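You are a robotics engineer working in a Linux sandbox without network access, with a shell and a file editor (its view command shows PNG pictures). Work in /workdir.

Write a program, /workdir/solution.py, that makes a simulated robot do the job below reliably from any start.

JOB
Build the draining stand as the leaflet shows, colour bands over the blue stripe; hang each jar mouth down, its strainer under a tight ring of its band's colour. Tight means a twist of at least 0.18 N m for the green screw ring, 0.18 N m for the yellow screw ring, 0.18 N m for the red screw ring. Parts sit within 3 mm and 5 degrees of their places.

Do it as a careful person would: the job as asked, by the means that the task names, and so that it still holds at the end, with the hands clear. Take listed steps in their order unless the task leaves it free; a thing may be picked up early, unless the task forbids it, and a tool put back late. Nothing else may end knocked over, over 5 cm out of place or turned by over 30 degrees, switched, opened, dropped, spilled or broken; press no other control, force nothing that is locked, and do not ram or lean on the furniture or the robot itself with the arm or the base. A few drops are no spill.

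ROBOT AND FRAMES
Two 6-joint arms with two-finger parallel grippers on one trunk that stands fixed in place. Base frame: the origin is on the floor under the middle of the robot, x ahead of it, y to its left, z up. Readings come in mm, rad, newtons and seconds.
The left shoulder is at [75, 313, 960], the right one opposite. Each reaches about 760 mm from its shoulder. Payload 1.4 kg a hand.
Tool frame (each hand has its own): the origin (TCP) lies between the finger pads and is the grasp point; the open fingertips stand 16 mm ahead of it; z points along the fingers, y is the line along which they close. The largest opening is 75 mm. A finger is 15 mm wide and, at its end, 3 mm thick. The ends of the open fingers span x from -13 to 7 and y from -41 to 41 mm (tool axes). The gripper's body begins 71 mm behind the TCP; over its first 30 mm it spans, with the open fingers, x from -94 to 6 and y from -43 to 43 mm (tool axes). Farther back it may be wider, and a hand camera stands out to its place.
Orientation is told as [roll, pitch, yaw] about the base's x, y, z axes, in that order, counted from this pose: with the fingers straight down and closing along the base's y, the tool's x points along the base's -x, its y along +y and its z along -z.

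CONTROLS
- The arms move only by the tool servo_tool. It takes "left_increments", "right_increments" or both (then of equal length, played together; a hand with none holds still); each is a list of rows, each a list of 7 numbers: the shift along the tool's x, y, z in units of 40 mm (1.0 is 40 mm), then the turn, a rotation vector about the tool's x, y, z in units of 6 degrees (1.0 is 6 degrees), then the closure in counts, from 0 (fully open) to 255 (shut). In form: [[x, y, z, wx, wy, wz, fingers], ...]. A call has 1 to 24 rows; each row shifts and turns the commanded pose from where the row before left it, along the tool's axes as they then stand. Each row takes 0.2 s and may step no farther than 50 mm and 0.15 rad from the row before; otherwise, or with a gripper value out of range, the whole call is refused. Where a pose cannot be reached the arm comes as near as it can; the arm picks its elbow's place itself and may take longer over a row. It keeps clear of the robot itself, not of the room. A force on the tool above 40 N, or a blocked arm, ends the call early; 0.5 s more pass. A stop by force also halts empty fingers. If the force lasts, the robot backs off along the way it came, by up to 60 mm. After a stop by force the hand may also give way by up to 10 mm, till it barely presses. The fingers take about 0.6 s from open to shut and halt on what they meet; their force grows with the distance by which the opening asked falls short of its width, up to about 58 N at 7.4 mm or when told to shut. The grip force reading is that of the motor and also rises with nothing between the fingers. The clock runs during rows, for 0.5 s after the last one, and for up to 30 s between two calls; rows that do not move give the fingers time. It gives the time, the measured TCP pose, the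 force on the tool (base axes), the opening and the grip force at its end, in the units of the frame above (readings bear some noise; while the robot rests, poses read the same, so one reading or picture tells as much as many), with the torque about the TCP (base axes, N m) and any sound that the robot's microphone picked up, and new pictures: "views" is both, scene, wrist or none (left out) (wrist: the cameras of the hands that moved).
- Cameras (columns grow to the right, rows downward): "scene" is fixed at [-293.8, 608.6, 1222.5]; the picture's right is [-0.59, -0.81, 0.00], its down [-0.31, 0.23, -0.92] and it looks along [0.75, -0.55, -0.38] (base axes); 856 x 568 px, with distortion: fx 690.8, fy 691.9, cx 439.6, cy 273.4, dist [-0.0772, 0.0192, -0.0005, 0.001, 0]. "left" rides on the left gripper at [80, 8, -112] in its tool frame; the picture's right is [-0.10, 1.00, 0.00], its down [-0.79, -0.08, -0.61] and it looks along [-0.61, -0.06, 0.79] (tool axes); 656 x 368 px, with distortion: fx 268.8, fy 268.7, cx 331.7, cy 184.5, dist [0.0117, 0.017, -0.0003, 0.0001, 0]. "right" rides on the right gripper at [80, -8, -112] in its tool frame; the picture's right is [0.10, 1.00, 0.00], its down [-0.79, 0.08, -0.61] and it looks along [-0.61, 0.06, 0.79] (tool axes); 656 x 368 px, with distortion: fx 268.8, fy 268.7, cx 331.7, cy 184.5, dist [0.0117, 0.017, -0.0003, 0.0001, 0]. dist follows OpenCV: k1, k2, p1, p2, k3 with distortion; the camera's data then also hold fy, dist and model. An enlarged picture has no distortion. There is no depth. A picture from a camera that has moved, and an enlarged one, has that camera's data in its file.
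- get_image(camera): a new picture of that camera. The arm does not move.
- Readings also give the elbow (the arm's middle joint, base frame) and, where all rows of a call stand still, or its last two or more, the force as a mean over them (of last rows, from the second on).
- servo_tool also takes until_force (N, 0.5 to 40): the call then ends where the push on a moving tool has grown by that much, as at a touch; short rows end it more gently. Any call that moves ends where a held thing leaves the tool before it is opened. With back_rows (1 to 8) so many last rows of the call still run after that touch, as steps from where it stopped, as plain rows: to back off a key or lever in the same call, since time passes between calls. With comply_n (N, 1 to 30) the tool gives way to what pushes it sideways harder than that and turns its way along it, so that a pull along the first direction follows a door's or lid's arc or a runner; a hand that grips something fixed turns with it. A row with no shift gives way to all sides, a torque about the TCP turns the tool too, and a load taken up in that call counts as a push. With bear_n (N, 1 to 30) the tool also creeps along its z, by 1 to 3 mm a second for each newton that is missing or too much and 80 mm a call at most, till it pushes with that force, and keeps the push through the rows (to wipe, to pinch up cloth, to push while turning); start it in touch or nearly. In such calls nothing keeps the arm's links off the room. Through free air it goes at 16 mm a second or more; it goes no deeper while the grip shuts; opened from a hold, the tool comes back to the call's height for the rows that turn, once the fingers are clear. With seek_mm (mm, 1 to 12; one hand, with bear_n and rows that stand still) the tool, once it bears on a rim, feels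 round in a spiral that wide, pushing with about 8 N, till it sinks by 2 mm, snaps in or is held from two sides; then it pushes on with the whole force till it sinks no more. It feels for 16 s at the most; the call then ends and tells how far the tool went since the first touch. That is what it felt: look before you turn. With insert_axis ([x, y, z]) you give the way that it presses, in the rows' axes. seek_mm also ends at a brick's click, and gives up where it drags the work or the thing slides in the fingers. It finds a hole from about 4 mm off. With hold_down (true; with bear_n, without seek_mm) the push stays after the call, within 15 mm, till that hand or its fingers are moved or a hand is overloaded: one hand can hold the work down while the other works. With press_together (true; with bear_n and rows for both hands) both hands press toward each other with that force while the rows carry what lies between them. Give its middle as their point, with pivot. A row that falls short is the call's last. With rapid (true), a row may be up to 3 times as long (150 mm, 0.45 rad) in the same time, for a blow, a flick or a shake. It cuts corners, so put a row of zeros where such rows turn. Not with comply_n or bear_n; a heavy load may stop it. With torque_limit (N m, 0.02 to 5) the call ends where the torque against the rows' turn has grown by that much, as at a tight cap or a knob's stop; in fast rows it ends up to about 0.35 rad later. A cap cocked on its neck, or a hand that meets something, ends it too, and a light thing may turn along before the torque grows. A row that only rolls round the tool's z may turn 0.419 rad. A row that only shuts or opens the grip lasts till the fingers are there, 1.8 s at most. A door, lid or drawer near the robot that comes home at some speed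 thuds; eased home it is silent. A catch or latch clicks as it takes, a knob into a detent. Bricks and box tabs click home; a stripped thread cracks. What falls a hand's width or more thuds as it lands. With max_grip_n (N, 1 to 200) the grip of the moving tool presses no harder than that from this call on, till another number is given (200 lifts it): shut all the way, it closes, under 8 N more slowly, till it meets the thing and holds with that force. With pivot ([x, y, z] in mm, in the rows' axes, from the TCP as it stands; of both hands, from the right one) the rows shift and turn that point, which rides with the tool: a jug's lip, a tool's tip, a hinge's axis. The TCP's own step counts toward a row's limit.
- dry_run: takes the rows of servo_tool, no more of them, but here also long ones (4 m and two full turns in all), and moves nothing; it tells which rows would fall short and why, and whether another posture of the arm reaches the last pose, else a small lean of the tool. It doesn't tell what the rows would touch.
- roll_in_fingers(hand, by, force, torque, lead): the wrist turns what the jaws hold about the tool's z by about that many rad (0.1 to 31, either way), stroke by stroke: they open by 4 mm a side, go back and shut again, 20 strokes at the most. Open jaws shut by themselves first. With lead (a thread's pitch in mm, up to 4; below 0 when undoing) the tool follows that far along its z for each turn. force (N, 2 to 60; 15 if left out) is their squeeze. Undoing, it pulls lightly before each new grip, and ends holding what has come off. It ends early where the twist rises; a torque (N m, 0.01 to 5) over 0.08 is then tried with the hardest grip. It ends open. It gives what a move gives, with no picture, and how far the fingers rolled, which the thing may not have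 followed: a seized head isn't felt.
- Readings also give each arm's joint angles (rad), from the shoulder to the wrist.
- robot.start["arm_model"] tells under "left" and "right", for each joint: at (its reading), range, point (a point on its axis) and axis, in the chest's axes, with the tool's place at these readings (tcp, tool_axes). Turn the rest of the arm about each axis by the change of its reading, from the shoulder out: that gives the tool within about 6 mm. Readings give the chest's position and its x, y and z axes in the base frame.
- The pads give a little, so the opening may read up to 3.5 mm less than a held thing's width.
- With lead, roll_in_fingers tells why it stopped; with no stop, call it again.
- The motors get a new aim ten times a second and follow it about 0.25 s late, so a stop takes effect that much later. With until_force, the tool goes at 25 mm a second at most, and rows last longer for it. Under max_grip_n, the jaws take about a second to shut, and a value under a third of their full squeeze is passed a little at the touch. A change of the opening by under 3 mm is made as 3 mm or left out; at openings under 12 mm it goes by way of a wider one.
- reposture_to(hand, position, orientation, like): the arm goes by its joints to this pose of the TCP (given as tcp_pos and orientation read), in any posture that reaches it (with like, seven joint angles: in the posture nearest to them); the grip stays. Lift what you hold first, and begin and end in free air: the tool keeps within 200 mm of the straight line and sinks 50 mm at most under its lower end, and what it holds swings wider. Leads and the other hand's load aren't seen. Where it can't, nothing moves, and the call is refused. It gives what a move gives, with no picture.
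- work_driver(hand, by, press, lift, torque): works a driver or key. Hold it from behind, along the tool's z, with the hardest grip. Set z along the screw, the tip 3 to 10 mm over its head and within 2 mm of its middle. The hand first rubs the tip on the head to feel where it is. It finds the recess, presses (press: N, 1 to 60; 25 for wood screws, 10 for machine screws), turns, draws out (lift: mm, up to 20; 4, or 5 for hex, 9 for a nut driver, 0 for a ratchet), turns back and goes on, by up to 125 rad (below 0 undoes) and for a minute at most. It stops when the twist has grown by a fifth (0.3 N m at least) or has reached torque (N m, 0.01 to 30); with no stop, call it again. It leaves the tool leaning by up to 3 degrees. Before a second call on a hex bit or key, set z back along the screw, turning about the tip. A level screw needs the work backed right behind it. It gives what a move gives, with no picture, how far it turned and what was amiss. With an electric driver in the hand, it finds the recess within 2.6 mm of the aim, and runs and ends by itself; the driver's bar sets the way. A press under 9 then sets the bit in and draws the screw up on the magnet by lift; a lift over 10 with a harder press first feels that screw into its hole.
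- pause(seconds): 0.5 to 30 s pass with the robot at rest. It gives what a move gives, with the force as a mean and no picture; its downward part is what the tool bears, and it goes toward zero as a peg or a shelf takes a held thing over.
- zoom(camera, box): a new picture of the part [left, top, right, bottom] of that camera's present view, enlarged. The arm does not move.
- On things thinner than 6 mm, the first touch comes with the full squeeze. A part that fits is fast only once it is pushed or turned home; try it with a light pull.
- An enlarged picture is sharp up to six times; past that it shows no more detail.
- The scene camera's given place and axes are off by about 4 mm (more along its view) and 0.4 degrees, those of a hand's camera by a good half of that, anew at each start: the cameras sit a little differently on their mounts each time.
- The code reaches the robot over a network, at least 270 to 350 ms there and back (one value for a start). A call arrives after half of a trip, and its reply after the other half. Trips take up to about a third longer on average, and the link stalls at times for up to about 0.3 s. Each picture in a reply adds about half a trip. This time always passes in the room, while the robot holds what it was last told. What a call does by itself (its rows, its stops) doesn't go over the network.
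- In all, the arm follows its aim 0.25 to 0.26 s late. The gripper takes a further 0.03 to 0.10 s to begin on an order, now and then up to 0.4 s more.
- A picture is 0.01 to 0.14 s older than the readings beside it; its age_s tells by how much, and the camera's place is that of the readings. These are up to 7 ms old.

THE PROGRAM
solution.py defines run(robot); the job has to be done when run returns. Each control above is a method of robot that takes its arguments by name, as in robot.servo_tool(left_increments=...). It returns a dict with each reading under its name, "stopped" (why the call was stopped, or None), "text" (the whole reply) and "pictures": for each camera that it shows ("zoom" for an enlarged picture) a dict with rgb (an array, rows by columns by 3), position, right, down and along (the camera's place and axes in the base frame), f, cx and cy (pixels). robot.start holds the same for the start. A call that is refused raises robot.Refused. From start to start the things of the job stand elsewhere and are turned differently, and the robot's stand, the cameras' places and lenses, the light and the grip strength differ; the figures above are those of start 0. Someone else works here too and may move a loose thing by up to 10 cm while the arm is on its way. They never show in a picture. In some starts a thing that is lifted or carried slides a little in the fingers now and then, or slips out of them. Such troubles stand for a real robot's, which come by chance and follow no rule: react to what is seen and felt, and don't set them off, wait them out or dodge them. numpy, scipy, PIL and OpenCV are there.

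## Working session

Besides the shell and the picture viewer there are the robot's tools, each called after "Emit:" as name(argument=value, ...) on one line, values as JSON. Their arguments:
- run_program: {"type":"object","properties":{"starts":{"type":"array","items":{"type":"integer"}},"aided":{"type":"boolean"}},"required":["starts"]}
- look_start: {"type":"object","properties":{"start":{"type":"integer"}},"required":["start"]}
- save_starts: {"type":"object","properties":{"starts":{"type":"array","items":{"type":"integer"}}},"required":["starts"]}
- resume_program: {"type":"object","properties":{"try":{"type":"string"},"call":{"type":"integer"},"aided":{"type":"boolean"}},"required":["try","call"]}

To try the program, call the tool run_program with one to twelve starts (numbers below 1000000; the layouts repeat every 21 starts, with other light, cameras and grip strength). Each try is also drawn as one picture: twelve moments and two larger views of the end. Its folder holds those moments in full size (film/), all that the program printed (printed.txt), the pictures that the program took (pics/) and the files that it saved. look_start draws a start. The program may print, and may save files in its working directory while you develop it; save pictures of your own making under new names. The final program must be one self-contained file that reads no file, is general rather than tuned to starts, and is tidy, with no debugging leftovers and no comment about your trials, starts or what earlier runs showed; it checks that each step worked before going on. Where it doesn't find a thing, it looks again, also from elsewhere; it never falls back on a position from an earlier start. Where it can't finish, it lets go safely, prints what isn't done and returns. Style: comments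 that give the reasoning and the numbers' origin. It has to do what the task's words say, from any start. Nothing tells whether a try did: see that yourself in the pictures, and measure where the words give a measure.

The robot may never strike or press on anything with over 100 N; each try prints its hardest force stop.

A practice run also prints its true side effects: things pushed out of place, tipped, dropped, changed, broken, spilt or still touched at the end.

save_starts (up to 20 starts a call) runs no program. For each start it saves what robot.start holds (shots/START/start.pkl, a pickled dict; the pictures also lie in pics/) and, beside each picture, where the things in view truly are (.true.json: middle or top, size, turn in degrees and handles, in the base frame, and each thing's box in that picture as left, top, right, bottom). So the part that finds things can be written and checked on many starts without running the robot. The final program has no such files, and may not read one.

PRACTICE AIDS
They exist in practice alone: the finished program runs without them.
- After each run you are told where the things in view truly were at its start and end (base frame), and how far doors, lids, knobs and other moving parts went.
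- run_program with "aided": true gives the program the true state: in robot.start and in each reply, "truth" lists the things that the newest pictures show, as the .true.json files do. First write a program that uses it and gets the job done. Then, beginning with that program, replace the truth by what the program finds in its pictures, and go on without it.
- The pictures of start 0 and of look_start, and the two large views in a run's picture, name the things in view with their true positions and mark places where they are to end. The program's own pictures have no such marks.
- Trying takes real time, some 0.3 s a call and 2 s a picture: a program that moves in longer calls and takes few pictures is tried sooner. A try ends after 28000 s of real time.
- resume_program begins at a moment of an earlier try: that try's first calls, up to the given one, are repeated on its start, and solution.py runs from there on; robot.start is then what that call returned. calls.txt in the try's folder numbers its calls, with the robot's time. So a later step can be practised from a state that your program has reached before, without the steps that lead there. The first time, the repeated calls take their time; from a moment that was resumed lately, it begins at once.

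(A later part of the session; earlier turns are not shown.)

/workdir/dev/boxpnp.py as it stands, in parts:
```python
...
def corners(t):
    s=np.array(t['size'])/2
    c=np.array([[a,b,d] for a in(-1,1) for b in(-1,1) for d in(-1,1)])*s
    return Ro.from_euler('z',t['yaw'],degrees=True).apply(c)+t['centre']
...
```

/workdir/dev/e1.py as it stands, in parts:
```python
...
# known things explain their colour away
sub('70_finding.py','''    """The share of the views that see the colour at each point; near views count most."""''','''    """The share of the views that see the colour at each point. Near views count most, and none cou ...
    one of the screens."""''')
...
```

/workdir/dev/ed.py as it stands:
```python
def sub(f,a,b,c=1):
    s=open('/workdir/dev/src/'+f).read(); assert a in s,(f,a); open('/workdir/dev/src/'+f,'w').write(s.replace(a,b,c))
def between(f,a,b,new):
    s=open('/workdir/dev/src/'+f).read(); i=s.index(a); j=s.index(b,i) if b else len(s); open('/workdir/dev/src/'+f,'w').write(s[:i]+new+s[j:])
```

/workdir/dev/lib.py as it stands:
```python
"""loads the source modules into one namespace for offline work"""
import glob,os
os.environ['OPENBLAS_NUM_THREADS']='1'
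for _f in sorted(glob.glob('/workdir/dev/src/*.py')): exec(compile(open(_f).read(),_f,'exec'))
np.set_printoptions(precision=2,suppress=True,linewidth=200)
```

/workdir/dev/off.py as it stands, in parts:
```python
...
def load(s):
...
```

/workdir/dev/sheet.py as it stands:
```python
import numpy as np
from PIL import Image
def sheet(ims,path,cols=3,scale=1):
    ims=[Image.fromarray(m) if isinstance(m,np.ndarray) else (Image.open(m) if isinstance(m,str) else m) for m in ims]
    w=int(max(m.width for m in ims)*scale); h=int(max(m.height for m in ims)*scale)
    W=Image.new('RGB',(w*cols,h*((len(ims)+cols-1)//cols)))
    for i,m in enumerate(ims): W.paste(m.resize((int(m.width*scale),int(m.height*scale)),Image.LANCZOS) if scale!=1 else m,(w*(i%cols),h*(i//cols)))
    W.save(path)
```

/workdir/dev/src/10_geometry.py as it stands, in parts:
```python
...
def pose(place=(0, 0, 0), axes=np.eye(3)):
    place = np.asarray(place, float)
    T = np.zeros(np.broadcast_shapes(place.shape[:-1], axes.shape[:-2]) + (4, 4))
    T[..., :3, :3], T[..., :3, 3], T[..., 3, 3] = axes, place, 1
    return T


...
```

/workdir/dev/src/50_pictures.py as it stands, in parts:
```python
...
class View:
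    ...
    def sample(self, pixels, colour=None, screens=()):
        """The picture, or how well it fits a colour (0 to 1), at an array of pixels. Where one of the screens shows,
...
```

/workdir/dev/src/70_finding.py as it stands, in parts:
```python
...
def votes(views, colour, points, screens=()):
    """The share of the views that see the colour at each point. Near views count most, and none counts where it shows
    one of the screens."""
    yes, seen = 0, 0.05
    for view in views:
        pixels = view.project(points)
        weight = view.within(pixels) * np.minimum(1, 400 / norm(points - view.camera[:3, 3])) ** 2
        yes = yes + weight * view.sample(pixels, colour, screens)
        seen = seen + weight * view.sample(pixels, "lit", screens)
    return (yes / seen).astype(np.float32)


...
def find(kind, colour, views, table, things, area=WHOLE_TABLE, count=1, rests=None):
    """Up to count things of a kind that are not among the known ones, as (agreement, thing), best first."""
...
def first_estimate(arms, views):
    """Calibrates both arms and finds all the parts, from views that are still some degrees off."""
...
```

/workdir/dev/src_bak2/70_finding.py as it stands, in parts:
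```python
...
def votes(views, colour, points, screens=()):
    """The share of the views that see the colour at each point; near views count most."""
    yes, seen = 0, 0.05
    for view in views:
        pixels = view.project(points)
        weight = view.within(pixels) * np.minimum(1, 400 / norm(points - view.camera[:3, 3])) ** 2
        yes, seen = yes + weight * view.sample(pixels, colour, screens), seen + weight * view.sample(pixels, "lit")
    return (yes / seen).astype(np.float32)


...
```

```bash
cd /workdir/dev; cat src/90_handling.py
```

```text
# ----------------------------------------------------------------------------------------------------------------
# Handling things: looking, picking up, setting down and handing over.
# ----------------------------------------------------------------------------------------------------------------

# Postures, in degrees, from which both cameras see the table from many sides while every joint takes very different
# angles, as the calibration needs. On the way between them the hands stay 130 mm above the table.
SURVEY = {
    "left": [(45, 10, 95, 70, 25, 75), (15, 10, 95, 65, -10, -20), (20, -15, 135, 30, 40, 65), (-40, -5, 130, 60, -50, 90),
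             (-10, -10, 125, 50, -15, -45), (-25, 0, 115, 40, -5, -5), (-15, 30, 75, 75, 0, -60), (-15, 30, 60, 75, 25, 100)],
    "right": [(50, 5, 120, 10, 5, 35), (50, 30, 60, 75, 20, 20), (45, 25, 85, 70, 30, 85), (35, 20, 90, 65, -10, -105),
              (55, 0, 125, 55, 50, -75), (-15, 20, 105, 65, -40, 75), (-20, 10, 95, 70, -35, -45), (-20, 5, 110, 55, -15, -50)],
}
IN_HAND = np.r_[1.5, 0.4, 1.0, np.array([0.7, 2.0, 1.0]) * DEG]  # how sure a gripped part's pose is, in the tool's axes
TIPS = np.array([2.0, 0, 10])  # about where the pads touch a part
SLID = IN_HAND * [3, 2, 4, 1, 3, 1]  # how far it may have slid between the pads
AWKWARD = 2.5  # a grip's cost from which a detour is worth thinking of
MARGINS = np.array([(12, 12, -10), (-12, -12, -10), (12, -12, 30), (-12, 12, 30)])  # of an enlarged picture round a fit
TRIES = 1.3 * np.array([0 * X, 0 * X, X, -X, Y, -Y])  # where a part that doesn't go in is tried next
SEATED = 4.5  # a part that stops less than this above its seat is let go; a strainer does, as the tips meet the rim
FITTED = spread(1.5, 1.5, 1.5, 1.5)  # how sure the pose of a part is that has been let go in its seat
NUDGED = spread(1.0, 0.05, 0.02, 0.5)  # how much a thing may have been pushed since it was last seen


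class Lost(Mishap):
    def __init__(self, thing):
        super().__init__(f"the {thing.kind} isn't where it was")
        self.thing = thing


class Stuck(Mishap):
    """The held part doesn't go into its seat, so it may not be held as it is thought to be."""


class Missing(Mishap):
    """A part that can't be found anywhere; trying again wouldn't help."""


class Goal:
    """Where a part is to go. place() tells its pose there, from where the hosts are now thought to be. It comes
    straight down from rise mm above; its last depth mm are a close fit, and mouth() tells points on that fit's rim."""

    def __init__(self, place, hosts=(), mouth=None, depth=0.0, rise=RISE):
        self.place, self.hosts, self.mouth, self.depth, self.rise = place, list(hosts), mouth, depth, rise


def displacement(thing, T):
    """How far T is from the thing's pose: in mm, with a turn counted at the thing's rim."""
    change = difference(thing.pose, T)
    turned = angle_between(thing.pose[:3, 2], T[:3, 2]) if thing.shape.round else norm(change[3:])
    return max(norm(change[:3]), turned * thing.shape.radius)


class Handler(Body):
    def __init__(self, robot):
        super().__init__(robot)
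        self.random = np.random.default_rng(0)
        self.estimate = self.table = None
        self.holes = {}  # for each band's colour, the place of its hole along the bar

    @property
    def things(self):
        return self.estimate.things

    def besides(self, *left_out):
        return [thing for thing in self.things if thing not in left_out]

    def survey(self):
        """Looks the table over with both hands' cameras, and returns the views."""
        shots = [(self.robot.start["pictures"], self.stances())]
        for postures in zip(*SURVEY.values()):
            self.follow({arm: [np.array(posture) * DEG] for arm, posture in zip(self.arms.values(), postures)})
            self.play({arm: [arm.aim] for arm in self.arms.values()}, views="wrist")
            shots.append((self.reply["pictures"], self.stances()))
        for hand, arm in self.arms.items():
            arm.white = white_of([pictures[hand] for pictures, _ in shots])
        return [View(pictures[hand], hand, stances) for pictures, stances in shots for hand in HANDS]

    def travel(self, arm, angles, alone=True):
        """Goes to a posture by a free path. If the arm is to work there alone, the other one gets out of the way."""
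        other = self.other(arm)
        if alone and not other.held and np.abs(other.angles - PARKED[other.hand]).max() > 3 * DEG:
            self.travel(other, PARKED[other.hand], False)
        # An empty hand keeps high where it can. A part is carried no higher than need be, as it may slip out.
        for unknown in ([UNKNOWN], [], [])[bool(arm.held):]:
            corners = plan_path(arm, angles, self.things + unknown, other, self.random)
            if corners is not None:
                return self.follow({arm: corners[1:]})
        raise Mishap(f"the {arm.hand} arm finds no free path")

    def relocate(self, thing, T, holder, uncertainty):
        """Notes that a thing, with all that is fitted to it, is now at T; with a holder, T is in its tool's frame."""
        change = T @ inverse(thing.place())
        for part in self.things:
            if part.base is thing:
                part.pose, part.holder = change @ part.place(), holder
                self.estimate.add(part, FITTED)
        thing.pose, thing.holder = T, holder
        self.estimate.add(thing, uncertainty)

    def recognise(self, thing, views):
        """Makes sure that the views show the thing about where it is thought to be, and follows it if it isn't quite
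        there. Returns how far off it was."""
        others, fits = self.besides(thing), []
        on_top = not thing.holder and laid_flat(thing, self.things) is not None
        wide = SLID if thing.holder else spread(4, 0.7, 0.1, 1.5) if on_top else spread(3, 3, 3, 3)
        for share in (0.3, 0.6, 1):
            trial = thing.copy()
            sweep(trial, views, others, share * wide)
            fits.append((agreement(refine(trial, views, others, wide / 2, [(1.5, False)] * 2)) + 0.1 - 0.03 * share, trial))
        best = max(merit for merit, _ in fits)
        if not thing.holder and best < 0.7:
            fits += fit_guess(thing.kind, thing.colour, thing.pose, views, others)
        elif best < 0.55:  # it may have swivelled between the pads
            for angle in np.r_[-90:-10:15, 15:100:15] * DEG:
                trial = thing.copy()
                trial.pose = pose(TIPS) @ turn(1, angle) @ pose(-TIPS) @ thing.pose
                sweep(trial, views, others, wide)
                fits.append((agreement(refine(trial, views, others, wide / 2, [(1.5, False)] * 2)) - 0.05, trial))
        merit, trial = max(fits, key=lambda fit: fit[0])
        self.trace("recognise", thing, trial, merit, views)
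        if merit < FOUND and not thing.holder:
            raise Lost(thing)
        off = displacement(thing, trial.pose)
        if off > 1.2:
            uncertainty = IN_HAND if thing.holder else uncertainty_of(trial, others)
            self.relocate(thing, trial.pose, thing.holder, uncertainty)
        return off

    def measure(self, arms, things, around):
        """Fits the things, and the arms' wobble, to pictures that are enlarged round the given points."""
        views = self.look(arms, around)
        for thing in things:
            self.estimate.loosen(thing, IN_HAND / 3 if thing.holder else NUDGED)
        seen = [Fix(sighting, self.things, spread(1.5, 1.5, 1, 1)) for sighting in sightings(views, things, self.things)]
        self.estimate.adjust(views, [seen] * 3)
        for hand, stance in views[0].stances.items():
            self.arms[hand].wobble = stance.wobble
        self.trace("measure", things, seen, views)

    def watch(self, arm, marks, tools):
        """Brings the other arm's camera to where it sees the marks while this arm goes through these tool poses.
        Returns the arms whose cameras are then of use."""
        other = self.other(arm)
        busy = [arm.balls(arm.angles_for(T), arm.width) for T in tools]
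        sight = unit(marks.mean(0) - (tools[-1] @ arm.lens)[:3, 3])
        angles = None if other.held else vantage(other, marks, self.things, busy, self.random, across=sight)
        if angles is None:
            return [arm]
        self.fingers(other, WIDEST)
        self.travel(other, angles, False)
        return [arm, other]

    def press(self, arm, sideways):
        """Bears straight down on the held part with 4 N, while a side force of so many N circles round three times.
        That lets it slide in where friction holds it on a chamfer."""
        k = np.arange(18)
        side = sideways * np.minimum(np.minimum(k, k[::-1]) / 3, 1)
        forces = np.c_[side * np.cos(k * np.pi / 3), side * np.sin(k * np.pi / 3), np.full(len(k), -4)]
        self.move({arm: arm.angles + lead_for(arm.angles, forces, arm.held.pose[:3, 3])})

    def sink(self, arm, T, depth):
        """Lowers the tool to T, or till it is stopped. Over the last depth mm the fit steers the part, and the arm
        doesn't. Returns how far above T it ended."""
        heights, wiggles = [], [1, 2] if depth else []
        while True:
            change = difference(arm.tool(), T)
            heights.append(-change[2])
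            steps = 2 if heights[-1] < depth + 3 else 3  # in free air, too, a sticking joint may swallow two steps
            if heights[-1] < 0.5:
                return heights[-1]
            if len(heights) > steps and heights[-1 - steps] - heights[-1] < 1.5:
                if heights[-1] < SEATED or heights[-1] > depth + 3 or not wiggles:
                    return heights[-1]
                self.press(arm, wiggles.pop(0))
                if -difference(arm.tool(), T)[2] < heights[-1] - 2:
                    heights = []
            else:
                change *= 0.6 * (heights[-1] > depth - 1)
                change[2] = -4
                self.nudge(arm, change, 4.1)

    def trace(self, *what):
        pass

    def close_on(self, arm, thing, width):
        """Shuts the fingers and makes sure that they hold something of the right width."""
        self.fingers(arm, 0)
        arm.held_width = width
        if not arm.holding():
            raise Lost(thing)
        arm.held, thing.base = thing, None
        self.relocate(thing, inverse(arm.tool()) @ thing.place(), arm, IN_HAND)

    def pick(self, arm, thing, grips):
        """Picks a thing up by the best of the grips."""
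        grips = usable(arm, grips, thing.pose, self.besides(thing))
        if not len(grips):
            raise Mishap(f"the {arm.hand} hand can't get at the {thing.kind}")
        grip = grips.best()
        aimed = thing.pose @ grip.poses
        self.trace("pick", arm.hand, thing.kind, grip.widths, grip.costs, np.degrees(np.arccos(-aimed[2, 2])))
        self.fingers(arm, grip.openings)
        self.travel(arm, arm.angles_for(shifted(aimed, RISE * UP)))
        corners = carry(thing.pose, thing.shape.corners)
        eyes = [arm] if laid_flat(thing, self.things) is not None else self.watch(arm, corners, [arm.tool(), aimed])
        if self.recognise(thing, self.look(eyes)) > 12:
            raise Mishap(f"the {thing.kind} has moved")
        self.measure(eyes, [thing], carry(thing.pose, thing.shape.corners))
        tool = nearest(twins(thing.kind, thing.pose, 2) @ grip.poses, aimed)
        self.glide(arm, shifted(tool, 0.7 * RISE * UP), 3)
        self.glide(arm, shifted(tool, 5 * UP), 1.5)
        self.glide(arm, tool, 0.8, (0, 0, 12))
        self.close_on(arm, thing, grip.widths)
        self.nudge(arm, RISE * UP, 8)
        self.check_hold(arm, self.look([arm]))

    def check_hold(self, arm, views):
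        """Makes sure that the hand still holds its thing much as it did, and sees just how."""
        if not arm.holding():
            raise Lost(arm.held)
        if self.recognise(arm.held, views) > 15:
            raise Mishap(f"the {arm.held.kind} has slid in the fingers")

    def let_go(self, arm, T, uncertainty):
        """Opens the fingers by 5 mm a side, once the arm no longer pushes, and goes straight up."""
        self.relax(arm)
        self.relocate(arm.held, T, None, uncertainty)
        arm.held = None
        self.fingers(arm, arm.held_width + 10)
        self.nudge(arm, 12 * UP, 6)
        self.nudge(arm, (RISE - 12) * UP)

    def hand_over(self, giver, grips, roll=0.0):
        """Has the other hand take hold of the giver's thing by one of the grips. The giver still holds it, too."""
        thing, taker = giver.held, self.other(giver)
        plan = plan_handover(giver, taker, grips, self.things, self.random, roll)
        if plan is None:
            raise Mishap(f"there is no way to pass the {thing.kind} on")
        posture, grip = plan
        self.trace("handover", posture / DEG, grip.costs, grip.poses[:3, 2], grip.poses[:3, 3])
        self.travel(giver, posture)
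        aimed = thing.place() @ grip.poses
        self.fingers(taker, grip.openings)
        self.travel(taker, taker.angles_for(aimed @ pose(-RISE * UP)), False)
        self.check_hold(giver, self.look([giver, taker]))
        for back, within in ((35, 2), (0, 0.8)):
            self.measure([giver, taker], [thing], carry(thing.place(), thing.shape.corners))
            tool = nearest(twins(thing.kind, thing.place(), 2) @ grip.poses, aimed)
            self.glide(taker, tool @ pose(-back * UP), within)
        self.close_on(taker, thing, grip.widths)

    def withdraw(self, giver):
        """Lets go of a thing that the other hand has taken over."""
        for arm in self.arms.values():
            self.relax(arm)
        giver.held = None
        self.fingers(giver, giver.held_width + 14)
        self.nudge(giver, -RISE * giver.tool()[:3, 2], 8)

    def staging(self, thing, takes, wanted):
        """The best way to put a thing down so that it can then be taken by a wanted grip: (cost, arm, grips, pose)."""
        others, best = self.besides(thing), (np.inf, None, None, None)
        pairs = [(giver, taker, free_spots(self.table, others, taker, giver, 65 + min(thing.shape.radius, 150) * 0.7))
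                 for giver in takes for taker in wanted if len(takes[giver]) and len(wanted[taker])]
        for rank in range(4):
            for (giver, taker, spots), rest in itertools.product(pairs, thing.shape.rests):
                if rank < len(spots) and rest.risk < best[0]:
                    for spin in np.arange(0, rest.period + 1e-6, 45 * DEG)[:8]:
                        T = pose(spots[rank]) @ turn(2, spin) @ rest.pose
                        grips = usable(giver, takes[giver], T, others)
                        cost = rest.risk + grips.cost()
                        if cost < best[0]:
                            option = (cost + usable(taker, wanted[taker], T, others).cost(), giver, grips, T)
                            best = min(best, option, key=lambda way: way[0])
            if best[0] < AWKWARD:
                break
        return best

    def draw_in(self, thing):
        """Drags a thing nearer that no grip reaches. On its side the hand can lie flatter, and so reach 45 mm farther;
        the shut fingers' tips press on the thing's top with 4 N, and hold better there than it does on the table."""
        arm = min(self.arms.values(), key=lambda arm: norm(thing.pose[:3, 3] - FOOT[arm.hand]))
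        outward = (thing.pose[:3, 3] - FOOT[arm.hand]) * [1, 1, 0]
        pull = -unit(outward) * np.clip(norm(outward) - 650, 30, 90)
        side, tilt = grid((-90, 90), np.arange(40, 66, 2))
        axes = turn(2, np.arctan2(outward[1], outward[0])) @ turn(1, np.pi - tilt * DEG) @ turn(2, side * DEG)

        def tools():
            return pose([*thing.pose[:2, 3], carry(thing.pose, thing.shape.corners)[:, 2].max()]) @ axes @ pose((-2, 0, -16))

        ease = np.inf
        for offset in (0 * UP, pull, RISE * UP, pull + RISE * UP):
            angles = arm.angles_for(shifted(tools(), offset))
            room = gaps(arm, np.nan_to_num(angles), 0, self.besides(thing)).min(-1)
            ease = np.minimum(ease, np.minimum(leeway(angles) / DEG, room - 2))
        best = ease.argmax()
        if ease[best] < 0 or norm(outward) < 600:
            raise Mishap(f"the {thing.kind} is out of reach")
        self.fingers(arm, 2)
        self.travel(arm, arm.angles_for(shifted(tools()[best], RISE * UP)))
        if self.recognise(thing, self.look([arm])) > 12:
            raise Mishap(f"the {thing.kind} has moved")
        self.glide(arm, shifted(tools()[best], 15 * UP), 2)
        self.glide(arm, shifted(tools()[best], 2 * UP), 2)
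        aims = self.line_to(arm, pull - 2 * UP, 5)
        aims = np.vstack([arm.aim, arm.aim, aims])
        self.move({arm: aims + lead_for(aims, -4 * UP)})
        self.relax(arm)
        self.nudge(arm, RISE * UP)
        self.relocate(thing, shifted(thing.pose, pull), None, LEVEL)
        self.recognise(thing, self.look([arm]))

    def stow(self, arm):
        """Frees a hand by putting what it holds down on the bare table."""
        thing = arm.held
        T = self.staging(thing, {arm: grip_in_use(arm)}, {arm: GRIPS[thing.kind]})[3]
        if T is None:
            self.hand_over(arm, GRIPS[thing.kind])
            self.withdraw(arm)
            raise Mishap(f"the {thing.kind} can't be put down from that grip")
        self.put(thing, Goal(lambda: T))

    def free_hands(self, but=None):
        for arm in self.arms.values():
            if arm.held not in (None, but):
                self.stow(arm)

    def fetch(self, thing, goal):
        """Gets a part into a hand by a grip that suits its goal: at once if that can be done well, else by putting it
        down elsewhere first, else by passing it to the other hand. Returns the tool's pose at the goal."""
        others, arms, wanted = self.besides(thing), self.arms.values(), {}
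        self.free_hands(but=thing)
        for _ in range(6):
            if thing.holder:
                takes = {thing.holder: grip_in_use(thing.holder)}
                grips = usable(thing.holder, takes[thing.holder], goal.place(), others, goal.rise)
                if len(grips):
                    return goal.place() @ grips.best().poses
            wanted = wanted or {arm: usable(arm, GRIPS[thing.kind], goal.place(), others, goal.rise) for arm in arms}
            cost = np.inf
            if not thing.holder:
                cost, arm = min(((usable(arm, wanted[arm], thing.pose, others).cost(), arm) for arm in arms),
                                key=lambda way: way[0])
                if cost < AWKWARD:
                    self.pick(arm, thing, wanted[arm])
                    continue
                takes = {arm: usable(arm, GRIPS[thing.kind], thing.pose, others) for arm in arms}
            detour, giver, grips, T = self.staging(thing, takes, wanted)
            self.trace("ways", cost, detour)
            if cost < detour + 0.5:
                self.pick(arm, thing, wanted[arm])
            elif giver:
                if not thing.holder:
                    self.pick(giver, thing, grips)
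                self.put(thing, Goal(lambda: T))
            else:
                giver = min(takes, key=lambda arm: takes[arm].cost())
                if not len(takes[giver]):
                    self.draw_in(thing)
                    continue
                if not thing.holder:
                    self.pick(giver, thing, takes[giver])
                self.hand_over(giver, wanted[self.other(giver)])
                self.withdraw(giver)
        raise Mishap(f"there is no way to take the {thing.kind} to its place")

    def put(self, thing, goal):
        """Takes a part to its goal and lets go of it there."""
        aimed = self.fetch(thing, goal)
        arm = thing.holder

        def tool():
            return nearest(twins(thing.kind, goal.place(), 2) @ inverse(thing.pose), aimed)

        self.travel(arm, arm.angles_for(shifted(aimed, goal.rise * UP)))
        eyes = self.watch(arm, goal.mouth(), [arm.tool(), aimed]) if goal.hosts else [arm]
        views = self.look(eyes)
        self.check_hold(arm, views)
        for host in goal.hosts:
            if self.recognise(host, views) > 12:
                raise Mishap(f"the {host.kind} has moved")
        for offset in TRIES:
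            for height, within in ((goal.depth + 14, 1.5), (goal.depth + 4, 0.8)):
                marks = goal.mouth() if goal.hosts else carry(thing.place(), thing.shape.corners)
                self.measure(eyes, [thing] + goal.hosts, np.vstack([marks + d for d in MARGINS]))
                self.trace("off", (difference(arm.tool(), tool()) * [1, 1, 1, 57, 57, 57]).round(1))
                self.glide(arm, shifted(tool(), height * UP + offset), within, thing.pose[:3, 3], 0.3)
            short = self.sink(arm, shifted(tool(), offset), goal.depth)
            self.trace("short", short)
            if short < max(goal.depth / 2, SEATED) or not goal.hosts:
                break
            self.relax(arm)
            self.nudge(arm, 10 * UP)
        else:
            raise Stuck(f"the {thing.kind} doesn't go in")
        self.let_go(arm, goal.place(), FITTED if goal.hosts else spread(3, 0.15, 0.05, 3))
        thing.base = (goal.hosts[0].base or goal.hosts[0]) if goal.hosts else None
        views = self.look(eyes)
        if self.recognise(thing, views) > 3 and thing.base:  # it may have taken its base along
            self.recognise(thing.base, views)
            self.recognise(thing, views)
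        self.measure(eyes, [thing] + goal.hosts, np.vstack([carry(thing.pose, thing.shape.corners) + d for d in MARGINS]))
        self.trace("placed", (difference(thing.pose, goal.place()) * [1, 1, 1, 57, 57, 57]).round(1))


def nearest(poses, T):
    change = difference(T, poses)
    return poses[(norm(change[:, :3]) + 100 * norm(change[:, 3:])).argmin()]
```

```bash
cd /workdir/dev; python - <<'E'
from ed import *
sub('70_finding.py','''    """The share of the views that see the colour at each point. Near views count most, and none counts where it shows
    one of the screens."""''','''    """The share of the views that see the colour at each point, other than on the screens. Near views count most."""''')
sub('70_finding.py','''        yes = yes + weight * view.sample(pixels, colour, screens)
        seen = seen + weight * view.sample(pixels, "lit", screens)
''','''        yes, seen = yes + weight * view.sample(pixels, colour, screens), seen + weight * view.sample(pixels, "lit")
''')
E
(OMP_NUM_THREADS=1 python t_hint.py 0 2 4 6 8 10 12 14 16 18 20 > h1.txt 2>&1 &) ; OMP_NUM_THREADS=1 python t_hint.py 1 3 5 7 9 11 13 15 17 19 > h2.txt 2>&1; sleep 45; cat h1.txt h2.txt
```

```text
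0 39s  jar66[4 0] | 1 jar missing:46[4 0T90],25[43 0T90],23[46 67T90] stra81[3 0] stra71[4 0]
2 38s  | 1 jar missing:53,18[69 90],16[52 90] stra51[6 3T26]
4 38s  | 1 jar missing:51,15[62 90],10[45 90]
6 38s  leg50[3 3] leg50[4 2] stra75[4 0] | 1 strainer missing:40[13 3T32],24[312 171],22[406 32T32]
8 35s  boar86[4 0] jar64[4 0] jar62[3 0] stra88[3 0] stra86[4 0]
10 36s  stra76[3 0]
12 40s  | 1 jar missing:39,17[54 0T90] | 1 strainer missing:51,18[251 0]
14 36s  boar90[5 0] ring76[3 0] leg56[3 5] jar62[6 0] jar55[6 0T11] | 1 jar missing:42[9 3T90],26[49 81T90],25[65 0T90] stra85[5 0] stra81[5 0] stra73[4 0]
16 36s  jar62[5 0] | 2 strainer missing:51[2 5T42],40[874 29T29],37[878 42T42]
18 32s 
20 34s  | 1 jar missing:51[4 0T90],25[37 82T90],25[61 7T90]
1 35s 
3 40s  jar58[5 0] | 1 jar missing:41[5 1T65],22[50 25T65],20[55 25T65] stra82[5 0] | 1 strainer missing:38[872 0],37[876 0],36[881 0]
5 33s  jar68[3 0] jar52[3 0T90] stra76[5 0] stra74[4 0]
7 37s  | 1 strainer missing:36[773 0],36[782 0],36[7 29T29]
9 40s  | 1 jar missing:40,20[44 75T90]
11 37s  boar89[3 0] jar60[3 0] | 1 strainer missing:39[8 29T29],38[940 0],33[959 0]
13 41s  boar99[4 0] jar64[3 0] | 1 jar missing:46[3 3T90],18[57 90T90],18[36 74T90] | 1 strainer missing:41[11 144T36],22[474 36T36],22[33 144T36]
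15 33s 
17 33s 
19 34s 
```

```bash
cd /workdir/dev; cat src/85_motion.py src/80_planning.py
```

```text
# ----------------------------------------------------------------------------------------------------------------
# Moving. The joints are soft, about 0.4 N for each mm that the aim leads the tool, and they stick. So the aim is
# kept track of, each move is corrected by the readings, and a push is simply an aim that lies beyond the touch.
# ----------------------------------------------------------------------------------------------------------------

TRAILING = 22.0  # mm; in free air a hand comes to rest within 15 mm of its aim, even with a load


class Mishap(Exception):
    """Something didn't go as planned; the step is begun again from what can then be seen."""


class Body:
    """Both arms with their cameras."""

    def __init__(self, robot):
        self.robot, self.reply = robot, robot.start
        self.arms = {hand: Arm(hand, robot.start) for hand in HANDS}

    def other(self, arm):
        return self.arms[HANDS[1 - HANDS.index(arm.hand)]]

    def note(self, reply):
        self.reply = reply
        for hand, arm in self.arms.items():
            arm.angles, arm.width = read_angles(reply, hand), reply[hand + "_grip_width"]
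            arm.force = np.array(reply.get(hand + "_mean force", reply[hand + "_ft_force"]))
            arm.torque = np.array(reply[hand + "_torque"])

    def play(self, aims, **options):
        """Leads each arm through its list of aims, a row for each. Returns why it was stopped, if it was."""
        rows = {}
        for arm, path in aims.items():
            tools = links(np.vstack([arm.aim, path]))[3]
            if np.isnan(tools).any():
                raise Mishap("the way leads out of the arm's reach")
            steps = inverse(tools[:-1]) @ tools[1:]
            rows[arm] = np.c_[steps[:, :3, 3] / 40, rotation_vector(steps[:, :3, :3]) / (6 * DEG),
                              np.full(len(steps), arm.closure)]
        for part in np.array_split(np.arange(len(path)), -(-len(path) // 24)):
            self.note(self.robot.servo_tool(**{arm.hand + "_increments": rows[arm][part].tolist() for arm in rows}, **options))
            stopped = self.reply["stopped"]
            for arm in aims:
                arm.aim = arm.angles.copy() if stopped else np.array(aims[arm][part[-1]])
            if stopped:
                return stopped
        return None

    def move(self, aims):
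        """Plays rows that nothing should stop."""
        stopped = self.play(aims)
        if stopped:
            raise Mishap(stopped)

    def follow(self, ways):
        """Takes each arm along the corners of its way, at up to 200 mm a second and gently at both ends."""
        dense, lengths = {}, {}
        for arm, corners in ways.items():
            corners = np.vstack([arm.aim, corners])
            dense[arm] = np.vstack([corners[:1]] + [np.linspace(a, b, 25)[1:] for a, b in zip(corners, corners[1:])])
            lengths[arm] = np.r_[0, np.cumsum(path_length(dense[arm]) + 1e-6)]
            arm.wobble = np.zeros(6)
        longest = max(length[-1] for length in lengths.values())
        marks = [0.0]
        while marks[-1] < longest:
            marks.append(marks[-1] + min(40, 10 + 0.7 * marks[-1], 4 + 0.45 * (longest - marks[-1])))
        shares = np.minimum(np.array(marks[1:]) / longest, 1)
        self.move({arm: np.c_[tuple(np.interp(shares * lengths[arm][-1], lengths[arm], a) for a in dense[arm].T)]
                   for arm in ways})
        for arm in ways:
            self.check_free(arm)

    def check_free(self, arm):
        """The arms are too soft to be stopped by force in time. A hand that trails its aim by far has met something."""
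        if path_length(np.array([arm.aim, arm.angles]))[0] > TRAILING:
            raise Mishap(f"the {arm.hand} hand has met something")

    def line_to(self, arm, change, step):
        """Aims that shift the tool along a straight line, and turn it if the change has six numbers."""
        change = np.r_[change, np.zeros(6 - len(change))]
        count = int(max(norm(change[:3]), 150 * norm(change[3:])) / step) + 1
        angles = arm.angles_for(nudged(arm.tool(), np.linspace(0, 1, count + 1)[:, None] * change))
        return arm.aim + angles[1:] - angles[0]

    def nudge(self, arm, change, step=12.0):
        self.move({arm: self.line_to(arm, change, step)})

    def glide(self, arm, T, within=1.0, point=(0, 0, 0), height=0.6):
        """Goes straight to a pose through free air, and corrects till this point of the tool reads within so many mm
        of its place; an error in height counts by the given share."""
        for attempt in range(6):
            now = arm.tool()
            change = difference(now, T)
            miss = (T - now)[:3] @ np.r_[point, 1]
            if max(norm(miss * [1, 1, height]), 80 * norm(change[3:])) < within:
                break
            aims = self.line_to(arm, change * (np.array([1, 1, height, 0.5, 0.5, 0.5]) if attempt else 1), 12)
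            # A joint only moves once its aim leads by its sticking. Making up half of that keeps it from hunting.
            way = np.tanh((aims[-1] - arm.aim) / (0.08 * DEG))
            aims += 0.5 * np.abs(way) * (STICKING * way - (arm.aim - arm.angles))
            self.move({arm: np.vstack([aims, aims[-1]])})
            self.check_free(arm)

    def relax(self, arm):
        """Takes the aim back to where the tool is, so that it no longer pushes."""
        lead = path_length(np.array([arm.aim, arm.angles]))[0]
        self.move({arm: np.linspace(arm.aim, arm.angles, 2 + int(lead / 10))[1:]})

    def fingers(self, arm, width):
        """Opens to a width, or shuts with all the force at 0."""
        closure = float(np.clip(round(255 * (1 - width / WIDEST)), 0, 255))
        if closure != arm.closure:
            arm.closure = closure
            self.move({arm: [arm.aim]})

    def stances(self):
        return {hand: Stance(arm) for hand, arm in self.arms.items()}

    def look(self, arms, around=None):
        """New views from the arms' cameras, enlarged round the given points if there are any."""
        self.note(self.robot.pause(seconds=0.5))  # an arm creeps on for a moment after a move
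        stances, views = self.stances(), []
        for arm in arms:
            if around is None:
                picture = self.robot.get_image(camera=arm.hand)["pictures"][arm.hand]
            else:
                whole = View(arm.first_picture, arm.hand, stances)
                pixels = np.clip(whole.project(around), 0, whole.size)
                half = np.minimum(np.maximum(np.ptp(pixels, axis=0) / 2 + 10, whole.size / 12), whole.size / 2)
                middle = np.clip((pixels.min(0) + pixels.max(0)) / 2, half, whole.size - half)
                box = np.r_[middle - half, middle + half].round().astype(int).tolist()
                picture = self.robot.zoom(camera=arm.hand, box=box)["pictures"]["zoom"]
            views.append(View(picture, arm.hand, stances))
        return views


# ----------------------------------------------------------------------------------------------------------------
# Planning: ways to hold a part, postures that reach it and paths that keep clear of everything.
# ----------------------------------------------------------------------------------------------------------------

TRUNK, UNKNOWN = Thing("trunk", np.eye(4)), Thing("unknown", pose(TABLE * UP))
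RISE = 65.0  # the hand comes down from this high, which brings the finger tips over a standing jar
FAR = 45.0  # gaps wider than this aren't worked out
ROOM = 28.0  # kept on the way: the arm cuts corners by up to 15 mm and hangs up to 10 mm low
PARKED = {"left": np.array([55, -25, 125, 65, 0, 0]) * DEG, "right": np.array([-55, -25, 125, 65, 0, 0]) * DEG}


class Grips:
    """Ways to hold a part: the tool's pose in the part's frame, the width between the pads, the opening on the way
    in, and a cost for those that hold it less well or are awkward."""

    def __init__(self, kind, poses, widths, openings, costs):
        self.kind, self.poses, self.widths, self.openings, self.costs = kind, poses, widths, openings, costs

    def __getitem__(self, which):
        return Grips(self.kind, self.poses[which], self.widths[which], self.openings[which], self.costs[which])

    def __len__(self):
        return len(self.costs)

    def cost(self):
        return self.costs.min(initial=np.inf)

    def best(self):
        return self[self.costs.argmin()]


def pinches(kind, *places):
    """Each place is (point, the axis along which the fingers close, width, how far toward the tips the point lies,
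    the fingers' room a side on the way in, cost). The hand may come from any side about the closing axis."""
    rows = []
    for point, axis, width, depth, room, cost in places:
        for flip, tilt in itertools.product((0,) if SHAPES[kind].round else (0, np.pi), np.arange(0, 360, 6) * DEG):
            closing = turn(2, flip + np.pi / 2 * (axis == 0))
            # The narrow end of a finger is centred on x = 2.
            T = pose(point, DOWN) @ closing @ turn(1, tilt) @ pose((-2, 0, -depth))
            rows.append((T, width, min(width + 2 * room, WIDEST), cost))
    grips = Grips(kind, *map(np.array, zip(*rows)))
    centres, radii = hand_balls(grips.poses, grips.openings)
    return grips[(SHAPES[kind].distance(centres) - radii).min(-1) > 2.5]


BODY_PINCHES = [((0, 0, z), 1, 2 * JAR_RADIUS, 2, 9.5, 0) for z in (15, -8, -30)]
GRIPS = {
    "leg": pinches("leg", ((0, 0, 16), 0, 10, 4, 10, 0), ((0, 0, -22), 0, 10, 6, 10, 0.3),
                   ((0, 0, 12), 1, 50, 13.5, 8, 0.8), ((0, 0, 12), 1, 50, 15.5, 8, 1.2)),
    # The bar is too wide for the hand, so it is taken by a web between two holes, or by the rail beside one.
    "bar": pinches("bar", *[((x, 0, 0), 0, 27, depth, 13, cost) for x in (-37, 37) for depth, cost in ((9, 0), (15, 1))],
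                   *[((0, y, 0), 1, 13.5, depth, 13, cost) for y in (-30.5, 30.5) for depth, cost in ((9, 0.3), (15, 1))]),
    "ring": pinches("ring", ((0, 0, 0), 1, 46, 12, 8, 0), ((0, 0, 2), 1, 46, 12, 8, 0.2)),
    # Only the very tips hold a strainer's flange, so that they stay above the jar's rim until the plug is in.
    "strainer": pinches("strainer", ((0, 0, 5.5), 1, 38, 13, 8, 0), ((0, 0, -2), 1, 32, 12, 9, 1)),
    "jar": pinches("jar", *BODY_PINCHES, ((0, 0, 44), 1, 2 * NECK_RADIUS, 10, 8, 0.4)),
    "capped jar": pinches("capped jar", *BODY_PINCHES, ((0, 0, RING_HOME), 1, 46, 12, 8, 0.3)),
}


def grip_in_use(arm):
    """The grip that the arm has now, as a set of one."""
    opening = min(arm.held_width + 12, WIDEST)
    return Grips(arm.held.kind, inverse(arm.held.pose)[None], *np.array([[arm.held_width], [opening], [0]]))


def twins(kind, T, step=10):
    """The poses in which a part looks just as it does at T."""
    spins = np.arange(0, 360, step if SHAPES[kind].round else 180 if kind == "leg" else 360)
    return T @ turn(2, spins * DEG)


def ball_gaps(a, b):
    """The least gap between two sets of balls."""
    (centres_a, radii_a), (centres_b, radii_b) = a, b
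    squares = ((centres_a ** 2).sum(-1)[..., :, None] + (centres_b ** 2).sum(-1)[..., None, :]
               - 2 * centres_a @ np.swapaxes(centres_b, -1, -2))
    return (np.sqrt(np.abs(squares)) - radii_a[:, None] - radii_b).min((-1, -2))


def gaps(arm, angles, widths, things, loaded=False):
    """For each posture, the gaps to the table, to the arm's own upper part, to the trunk and to each thing."""
    centres, radii = arm.balls(angles, widths, loaded)
    upper, hand = len(LINK_BALLS[0]), sum(map(len, LINK_BALLS))
    radii = radii + 3 * (radii > 12)  # the bulky parts are known less well than the fingers
    found = [(centres[..., 2] - radii).min(-1) - TABLE,
             ball_gaps((centres[:, :upper], radii[:upper]), (centres[:, hand::3], radii[hand::3]))]
    centres, radii = centres[:, upper - 1:], np.broadcast_to(radii[upper - 1:], centres[:, upper - 1:, 0].shape)
    for thing in [TRUNK] + [thing for thing in things if thing.holder is not arm]:
        points = local(thing.place(), centres)
        corners = thing.shape.corners
        near = np.maximum(points - corners.max(0), corners.min(0) - points).max(-1) < radii + FAR
        gap = np.full(near.shape, FAR)
        gap[near] = thing.shape.distance(points[near]) - radii[near]
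        found.append(gap.min(-1))
    return np.minimum(np.stack(found, -1), FAR)


def usable(arm, grips, T, things, rise=RISE):
    """Those of the grips with which the arm can come straight down to a part at T from rise mm above, and go back up.
    Each is turned to its handiest twin, and what is awkward about it is added to its cost."""
    spins, things = twins(grips.kind, np.eye(4)), things + [Thing(grips.kind, T)]
    tools = T @ spins[:, None] @ grips.poses
    at = np.nonzero(tools[..., 2, 2] < 0.35)
    centres, radii = hand_balls(tools[at], grips.openings[at[1]])
    keep = ((centres[..., 2] - radii).min(-1) > TABLE) & (leeway(arm.angles_for(tools[at])) > 0)
    at = at[0][keep], at[1][keep]
    cost = 0.4 * (1 + tools[at][:, 2, 2])
    for height in (0, rise, rise / 2, rise / 5):
        angles = arm.angles_for(shifted(tools[at], height * UP))
        room = leeway(angles)
        gap = np.vstack([gaps(arm, np.nan_to_num(angles[i:i + 200]), grips.openings[at[1][i:i + 200]], things)
                         for i in range(0, max(len(angles), 1), 200)])
        cost += 0.3 * ramp(room, 15 * DEG, 0) + 0.5 * np.exp(-np.maximum(gap, 0) / 4).sum(-1)
        keep = (room > 0) & (gap.min(-1) > (8 if height == rise else 0.8))
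        at, cost = (at[0][keep], at[1][keep]), cost[keep]
    costs = np.full(tools.shape[:2], np.inf)
    costs[at] = cost
    poses, costs = spins[costs.argmin(0)] @ grips.poses, grips.costs + costs.min(0)
    return Grips(grips.kind, poses, grips.widths, grips.openings, costs)[np.isfinite(costs)]


def free_spots(table, things, taker, giver, room_needed):
    """Places on the table or a board where one arm can put a part down for the other, best first. At 340 mm from its
    foot an arm stands upright over a part with the most room in all its joints."""
    spots = np.c_[tuple(grid(np.arange(200, 620, 15), np.arange(-600, 601, 15), (0,)))]
    spots[:, 2] = ground(things, spots)
    room = 70 - table.distance(spots)
    for thing in [TRUNK] + things:
        if thing.holder is None:
            corners = carry(thing.pose, thing.shape.corners)
            away = Convex([(x, y, z) for x, y, _ in corners for z in (-1e4, 1e4)]).distance(spots)
            # The hand's bulk begins 45 mm up, so low things may be nearer than tall ones, or the dish that gets tall.
            low = corners[:, 2].max() < TABLE + 45 and thing.kind != "dish"
            room = np.minimum(room, np.abs(away) + 70 if thing.kind == "board" else away + 55 * low)
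    out = {arm: norm((spots - FOOT[arm.hand])[:, :2]) for arm in (taker, giver)}
    worth = np.minimum(room, room_needed + 35) / 60 - np.abs(out[taker] - 340) / 120 - np.maximum(out[giver] - 400, 0) / 150
    worth[room < room_needed] = -np.inf
    found = []
    while np.isfinite(worth.max()) and len(found) < 8:
        found.append(spots[worth.argmax()])
        worth[norm(spots - found[-1]) < 50] = -np.inf
    return found


def plan_handover(giver, taker, grips, things, random, roll=0.0):
    """The giver's posture and the taker's grip for passing a part on in the air, or None. The taker comes in along
    its fingers; the giver can still roll by so much, and leaves along its own."""
    part = giver.held
    spins = twins(part.kind, np.eye(4), 15)
    which = np.tile(np.arange(len(grips)), len(spins))
    poses = (spins[:, None] @ grips.poses).reshape(-1, 4, 4)
    rolls = turn(2, np.linspace(0, roll, 1 + int(roll / 0.7)))
    centres, radii = hand_balls(inverse(part.pose) @ rolls, grip_in_use(giver).openings[0])
    givers_hand = centres.reshape(-1, 3), np.tile(radii, len(rolls))
    room = np.full(len(poses), FAR)
    for back, i in itertools.product((0, 15, 40), range(0, len(poses), 50)):
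        some = slice(i, i + 50)
        centres, radii = hand_balls(poses[some] @ pose(-back * UP), grips.openings[which[some]])
        room[some] = np.minimum(room[some], ball_gaps((centres, radii), givers_hand))
        room[some][(part.shape.distance(centres) - radii).min(-1) < 2] = 0
    free = np.flatnonzero(room > 5)
    if not len(free):
        return None
    tools = pose(random.uniform((280, -130, 900), (520, 130, 1100), (12000, 3)), Rotation.random(12000, random).as_matrix())
    moves = np.vstack([rolls, pose(-RISE * UP) @ rolls[[0, -1]]])
    ease = leeway(giver.angles_for(tools[:, None] @ moves)).min(-1)
    pick, grip = random.choice(np.flatnonzero(ease > 0), 20000), random.choice(free, 20000)
    takes = tools[pick] @ part.pose @ poses[grip]
    ease = np.min([ease[pick]] + [leeway(taker.angles_for(takes @ T)) for T in (np.eye(4), pose(-RISE * UP))], 0)
    cost = (grips.costs[which[grip]] + 2 * ramp(ease, 20 * DEG, 0) + 2 * ramp(room[grip], 40, 0)
            + (tools[pick, 2, 3] - TABLE) / 500)
    for i in np.argsort(np.where(ease > 0, cost, np.inf))[:min(200, (ease > 0).sum())]:
        gives = giver.angles_for(tools[pick[i]] @ moves)
        comes = taker.angles_for(takes[i] @ np.array([np.eye(4), pose(-RISE * UP)]))
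        if min(gaps(giver, gives, WIDEST, things, True).min(), gaps(taker, comes, WIDEST, [t for t in things if t is not part]).min()) > ROOM:
            centres, radii = taker.balls(comes[0], WIDEST)
            if ball_gaps(giver.balls(gives, WIDEST), (centres[radii > 30], radii[radii > 30])).min() > 40:
                chosen = grips[which[grip[i]]]
                chosen.poses = poses[grip[i]]
                return gives[0], chosen
    return None


def path_length(angles):
    """How far the hand travels over each step; a turn counts as the way of a point 300 mm from it."""
    tools = links(angles)[3]
    steps = difference(tools[:-1], tools[1:])
    return np.maximum(norm(steps[:, :3]), 300 * norm(steps[:, 3:]))


def plan_path(arm, goal, things, other, random):
    """Corners of a path in joint space from the arm's posture to the goal; None if there is none. Of all the straight
    pieces between some handy postures, only those on the shortest way so far are checked."""
    others_balls = other.balls(other.angles, other.width)

    def slack(angles):
        apart = ball_gaps(arm.balls(angles, arm.width, True), others_balls)
        return np.minimum(gaps(arm, angles, arm.width, things, True).min(-1), apart)

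    ends = np.array([arm.angles, goal])
    end_slack, end_tools = slack(ends), links(ends)[3]

    def clear(angles):
        away = norm(links(angles)[3][:, None, :3, 3] - end_tools[:, :3, 3])
        return slack(angles) > np.minimum(ROOM, (end_slack - 2 + 0.25 * away).min(-1))

    lifted = [solve_angles(shifted(end_tools, height * UP)) for height in (40, 90)]
    leaning = [ends + np.array([0, -2, 1, 0, 0, 0]) * k * DEG for k in (4, 9, 16)]
    mixed = ends[0] + random.uniform(-0.2, 1.2, (60, 6)) * (goal - ends[0]) + random.normal(0, 0.25, (60, 6))
    nodes = np.vstack([*lifted, *leaning, mixed - np.array([0, 0.3, 0, 0, 0, 0]), PARKED[arm.hand]])
    nodes = nodes[leeway(nodes) > 0]
    nodes = np.vstack([ends, nodes[clear(nodes)]])
    lengths = norm((nodes[:, None] - nodes) * [3, 3, 2.5, 1.5, 1.2, 0.8]) + 0.15
    checked = set()
    while len(checked) < 400:
        before = dijkstra(lengths, indices=1, return_predecessors=True)[1]
        if before[0] < 0:
            break
        way = [0]
        while way[-1] != 1:
            way.append(before[way[-1]])
        for a, b in zip(way, way[1:]):
            if (a, b) not in checked:
                checked.add((a, b))
                if not clear(np.linspace(nodes[a], nodes[b], 3 + int(lengths[a, b] * 12))).all():
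                    lengths[a, b] = lengths[b, a] = np.inf
                    break
        else:
            return nodes[way]
    return None


def vantage(arm, marks, things, busy, random, distances=(170, 450), across=None):
    """A posture from which the arm's camera sees the marks well, or None. It keeps clear of the other arm in each of
    its busy postures, and looks across the given line of sight if it can."""
    count, middle = 12000, marks.mean(0)
    heading, dip = random.uniform(0, 2 * np.pi, count), random.uniform(15, 80, count) * DEG
    distance = random.uniform(*distances, count)
    # The marks should show 15 degrees above the picture's middle, where the fingers are out of the way.
    cameras = (pose(middle) @ turn(2, heading) @ turn(1, np.pi / 2 + dip) @ pose(-distance[:, None] * UP)
               @ turn(2, random.uniform(0, 2 * np.pi, count)) @ turn(0, -15 * DEG))
    angles = arm.angles_for(cameras @ inverse(arm.lens))
    worth = -distance / 150 - np.abs(dip - 45 * DEG) - 0.1 * norm(angles - arm.angles)
    if across is not None:
        worth += 1.5 * norm(cross(unit(middle - cameras[:, :3, 3]), across))
    reachable, free = np.flatnonzero(leeway(angles) > 3 * DEG), []
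    for some in np.array_split(reachable[np.argsort(-worth[reachable])], 1 + len(reachable) // 200):
        if len(some) and len(free) < 40:
            room = gaps(arm, angles[some], WIDEST, things + [UNKNOWN], True).min(-1)
            for balls in busy:
                room = np.minimum(room, ball_gaps(arm.balls(angles[some], WIDEST, True), balls) - 15)
            free += some[room > ROOM][:40].tolist()
    for i in free:
        eye = cameras[i, :3, 3]
        hidden = [thing.shape.hides(local(thing.place(), eye), local(thing.place(), marks), 3) for thing in things]
        worth[i] -= 4 * np.any(hidden + [behind(balls, eye, marks) for balls in busy], 0).mean()
    return angles[max(free, key=lambda i: worth[i])] if free else None
```

```bash
cd /workdir/dev; cat > t_false.py <<'E'
from off import *
for s in map(int,sys.argv[1:]):
    arms,views,tr=load(s); est,table=first_estimate(arms,views)
    print(s,'table',table.corners[::2,:2].round().tolist() if hasattr(table,'corners') else '')
    print('  known',[(t.kind[:4],t.pose[:2,3].round().tolist()) for t in est.things if t.kind in('cloth','leaflet','dish','board')])
    print('  true',[(t['kind'][:4],t['centre'][:2]) for t in tr if t['kind'] in('cloth','leaflet','strainer')])
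    print('  hints',[(round(m,2),t.pose[:3,3].round().tolist()) for m,t in find('strainer','steel',views,table,est.things,WHOLE_TABLE,5)])
E
(OMP_NUM_THREADS=1 python t_false.py 3 7 > h1.txt 2>&1 &) ; OMP_NUM_THREADS=1 python t_false.py 11 16 > h2.txt 2>&1; sleep 8; cat h1.txt h2.txt
```

```text
3 table [[265.0, 731.0], [274.0, -653.0], [1101.0, -648.0], [1092.0, 736.0]]
  known [('boar', [463.0, -261.0]), ('boar', [461.0, 382.0]), ('dish', [502.0, 39.0]), ('leaf', [810.0, 47.0]), ('clot', [641.0, -569.0])]
  true [('stra', [313.0, -134.0]), ('stra', [557.0, -333.0]), ('stra', [620.0, -284.0]), ('leaf', [806.0, 43.0])]
  hints [(np.float64(0.43), [626.0, -290.0, 744.0]), (np.float64(0.38), [464.0, 728.0, 742.0]), (np.float64(0.37), [501.0, 725.0, 741.0]), (np.float64(0.36), [530.0, 723.0, 741.0]), (np.float64(0.3), [717.0, -514.0, 742.0])]
7 table [[260.0, 780.0], [276.0, -599.0], [1102.0, -589.0], [1086.0, 789.0]]
  known [('boar', [439.0, -256.0]), ('boar', [459.0, 427.0]), ('dish', [494.0, 74.0]), ('leaf', [807.0, 123.0]), ('clot', [631.0, -509.0])]
  true [('stra', [310.0, -226.0]), ('stra', [368.0, -4.0]), ('stra', [408.0, -399.0]), ('leaf', [805.0, 119.0])]
  hints [(np.float64(0.36), [457.0, 763.0, 741.0]), (np.float64(0.36), [522.0, 765.0, 741.0]), (np.float64(0.36), [415.0, -396.0, 741.0]), (np.float64(0.34), [421.0, 764.0, 741.0]), (np.float64(0.34), [717.0, -460.0, 742.0])]
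11 table [[276.0, -652.0], [1092.0, -652.0], [1092.0, 732.0], [276.0, 732.0]]
  known [('boar', [464.0, -298.0]), ('boar', [456.0, 385.0]), ('dish', [489.0, 48.0]), ('leaf', [788.0, 10.0]), ('clot', [631.0, -569.0])]
  true [('stra', [406.0, -442.0]), ('stra', [465.0, -216.0]), ('stra', [320.0, -256.0]), ('leaf', [783.0, 11.0])]
  hints [(np.float64(0.39), [416.0, -443.0, 742.0]), (np.float64(0.38), [474.0, 723.0, 742.0]), (np.float64(0.35), [320.0, 728.0, 741.0]), (np.float64(0.31), [719.0, -516.0, 741.0]), (np.float64(0.23), [892.0, -646.0, 741.0])]
16 table [[220.0, -652.0], [1036.0, -652.0], [1036.0, 732.0], [220.0, 732.0]]
  known [('boar', [410.0, -272.0]), ('boar', [410.0, 370.0]), ('dish', [444.0, 39.0]), ('leaf', [718.0, 8.0]), ('clot', [601.0, -559.0])]
  true [('stra', [526.0, -354.0]), ('stra', [268.0, -130.0]), ('stra', [569.0, -154.0]), ('leaf', [719.0, 8.0])]
  hints [(np.float64(0.51), [267.0, -132.0, 749.0]), (np.float64(0.4), [512.0, 719.0, 742.0]), (np.float64(0.39), [329.0, 728.0, 741.0]), (np.float64(0.37), [477.0, 722.0, 741.0]), (np.float64(0.31), [580.0, -154.0, 756.0])]
```

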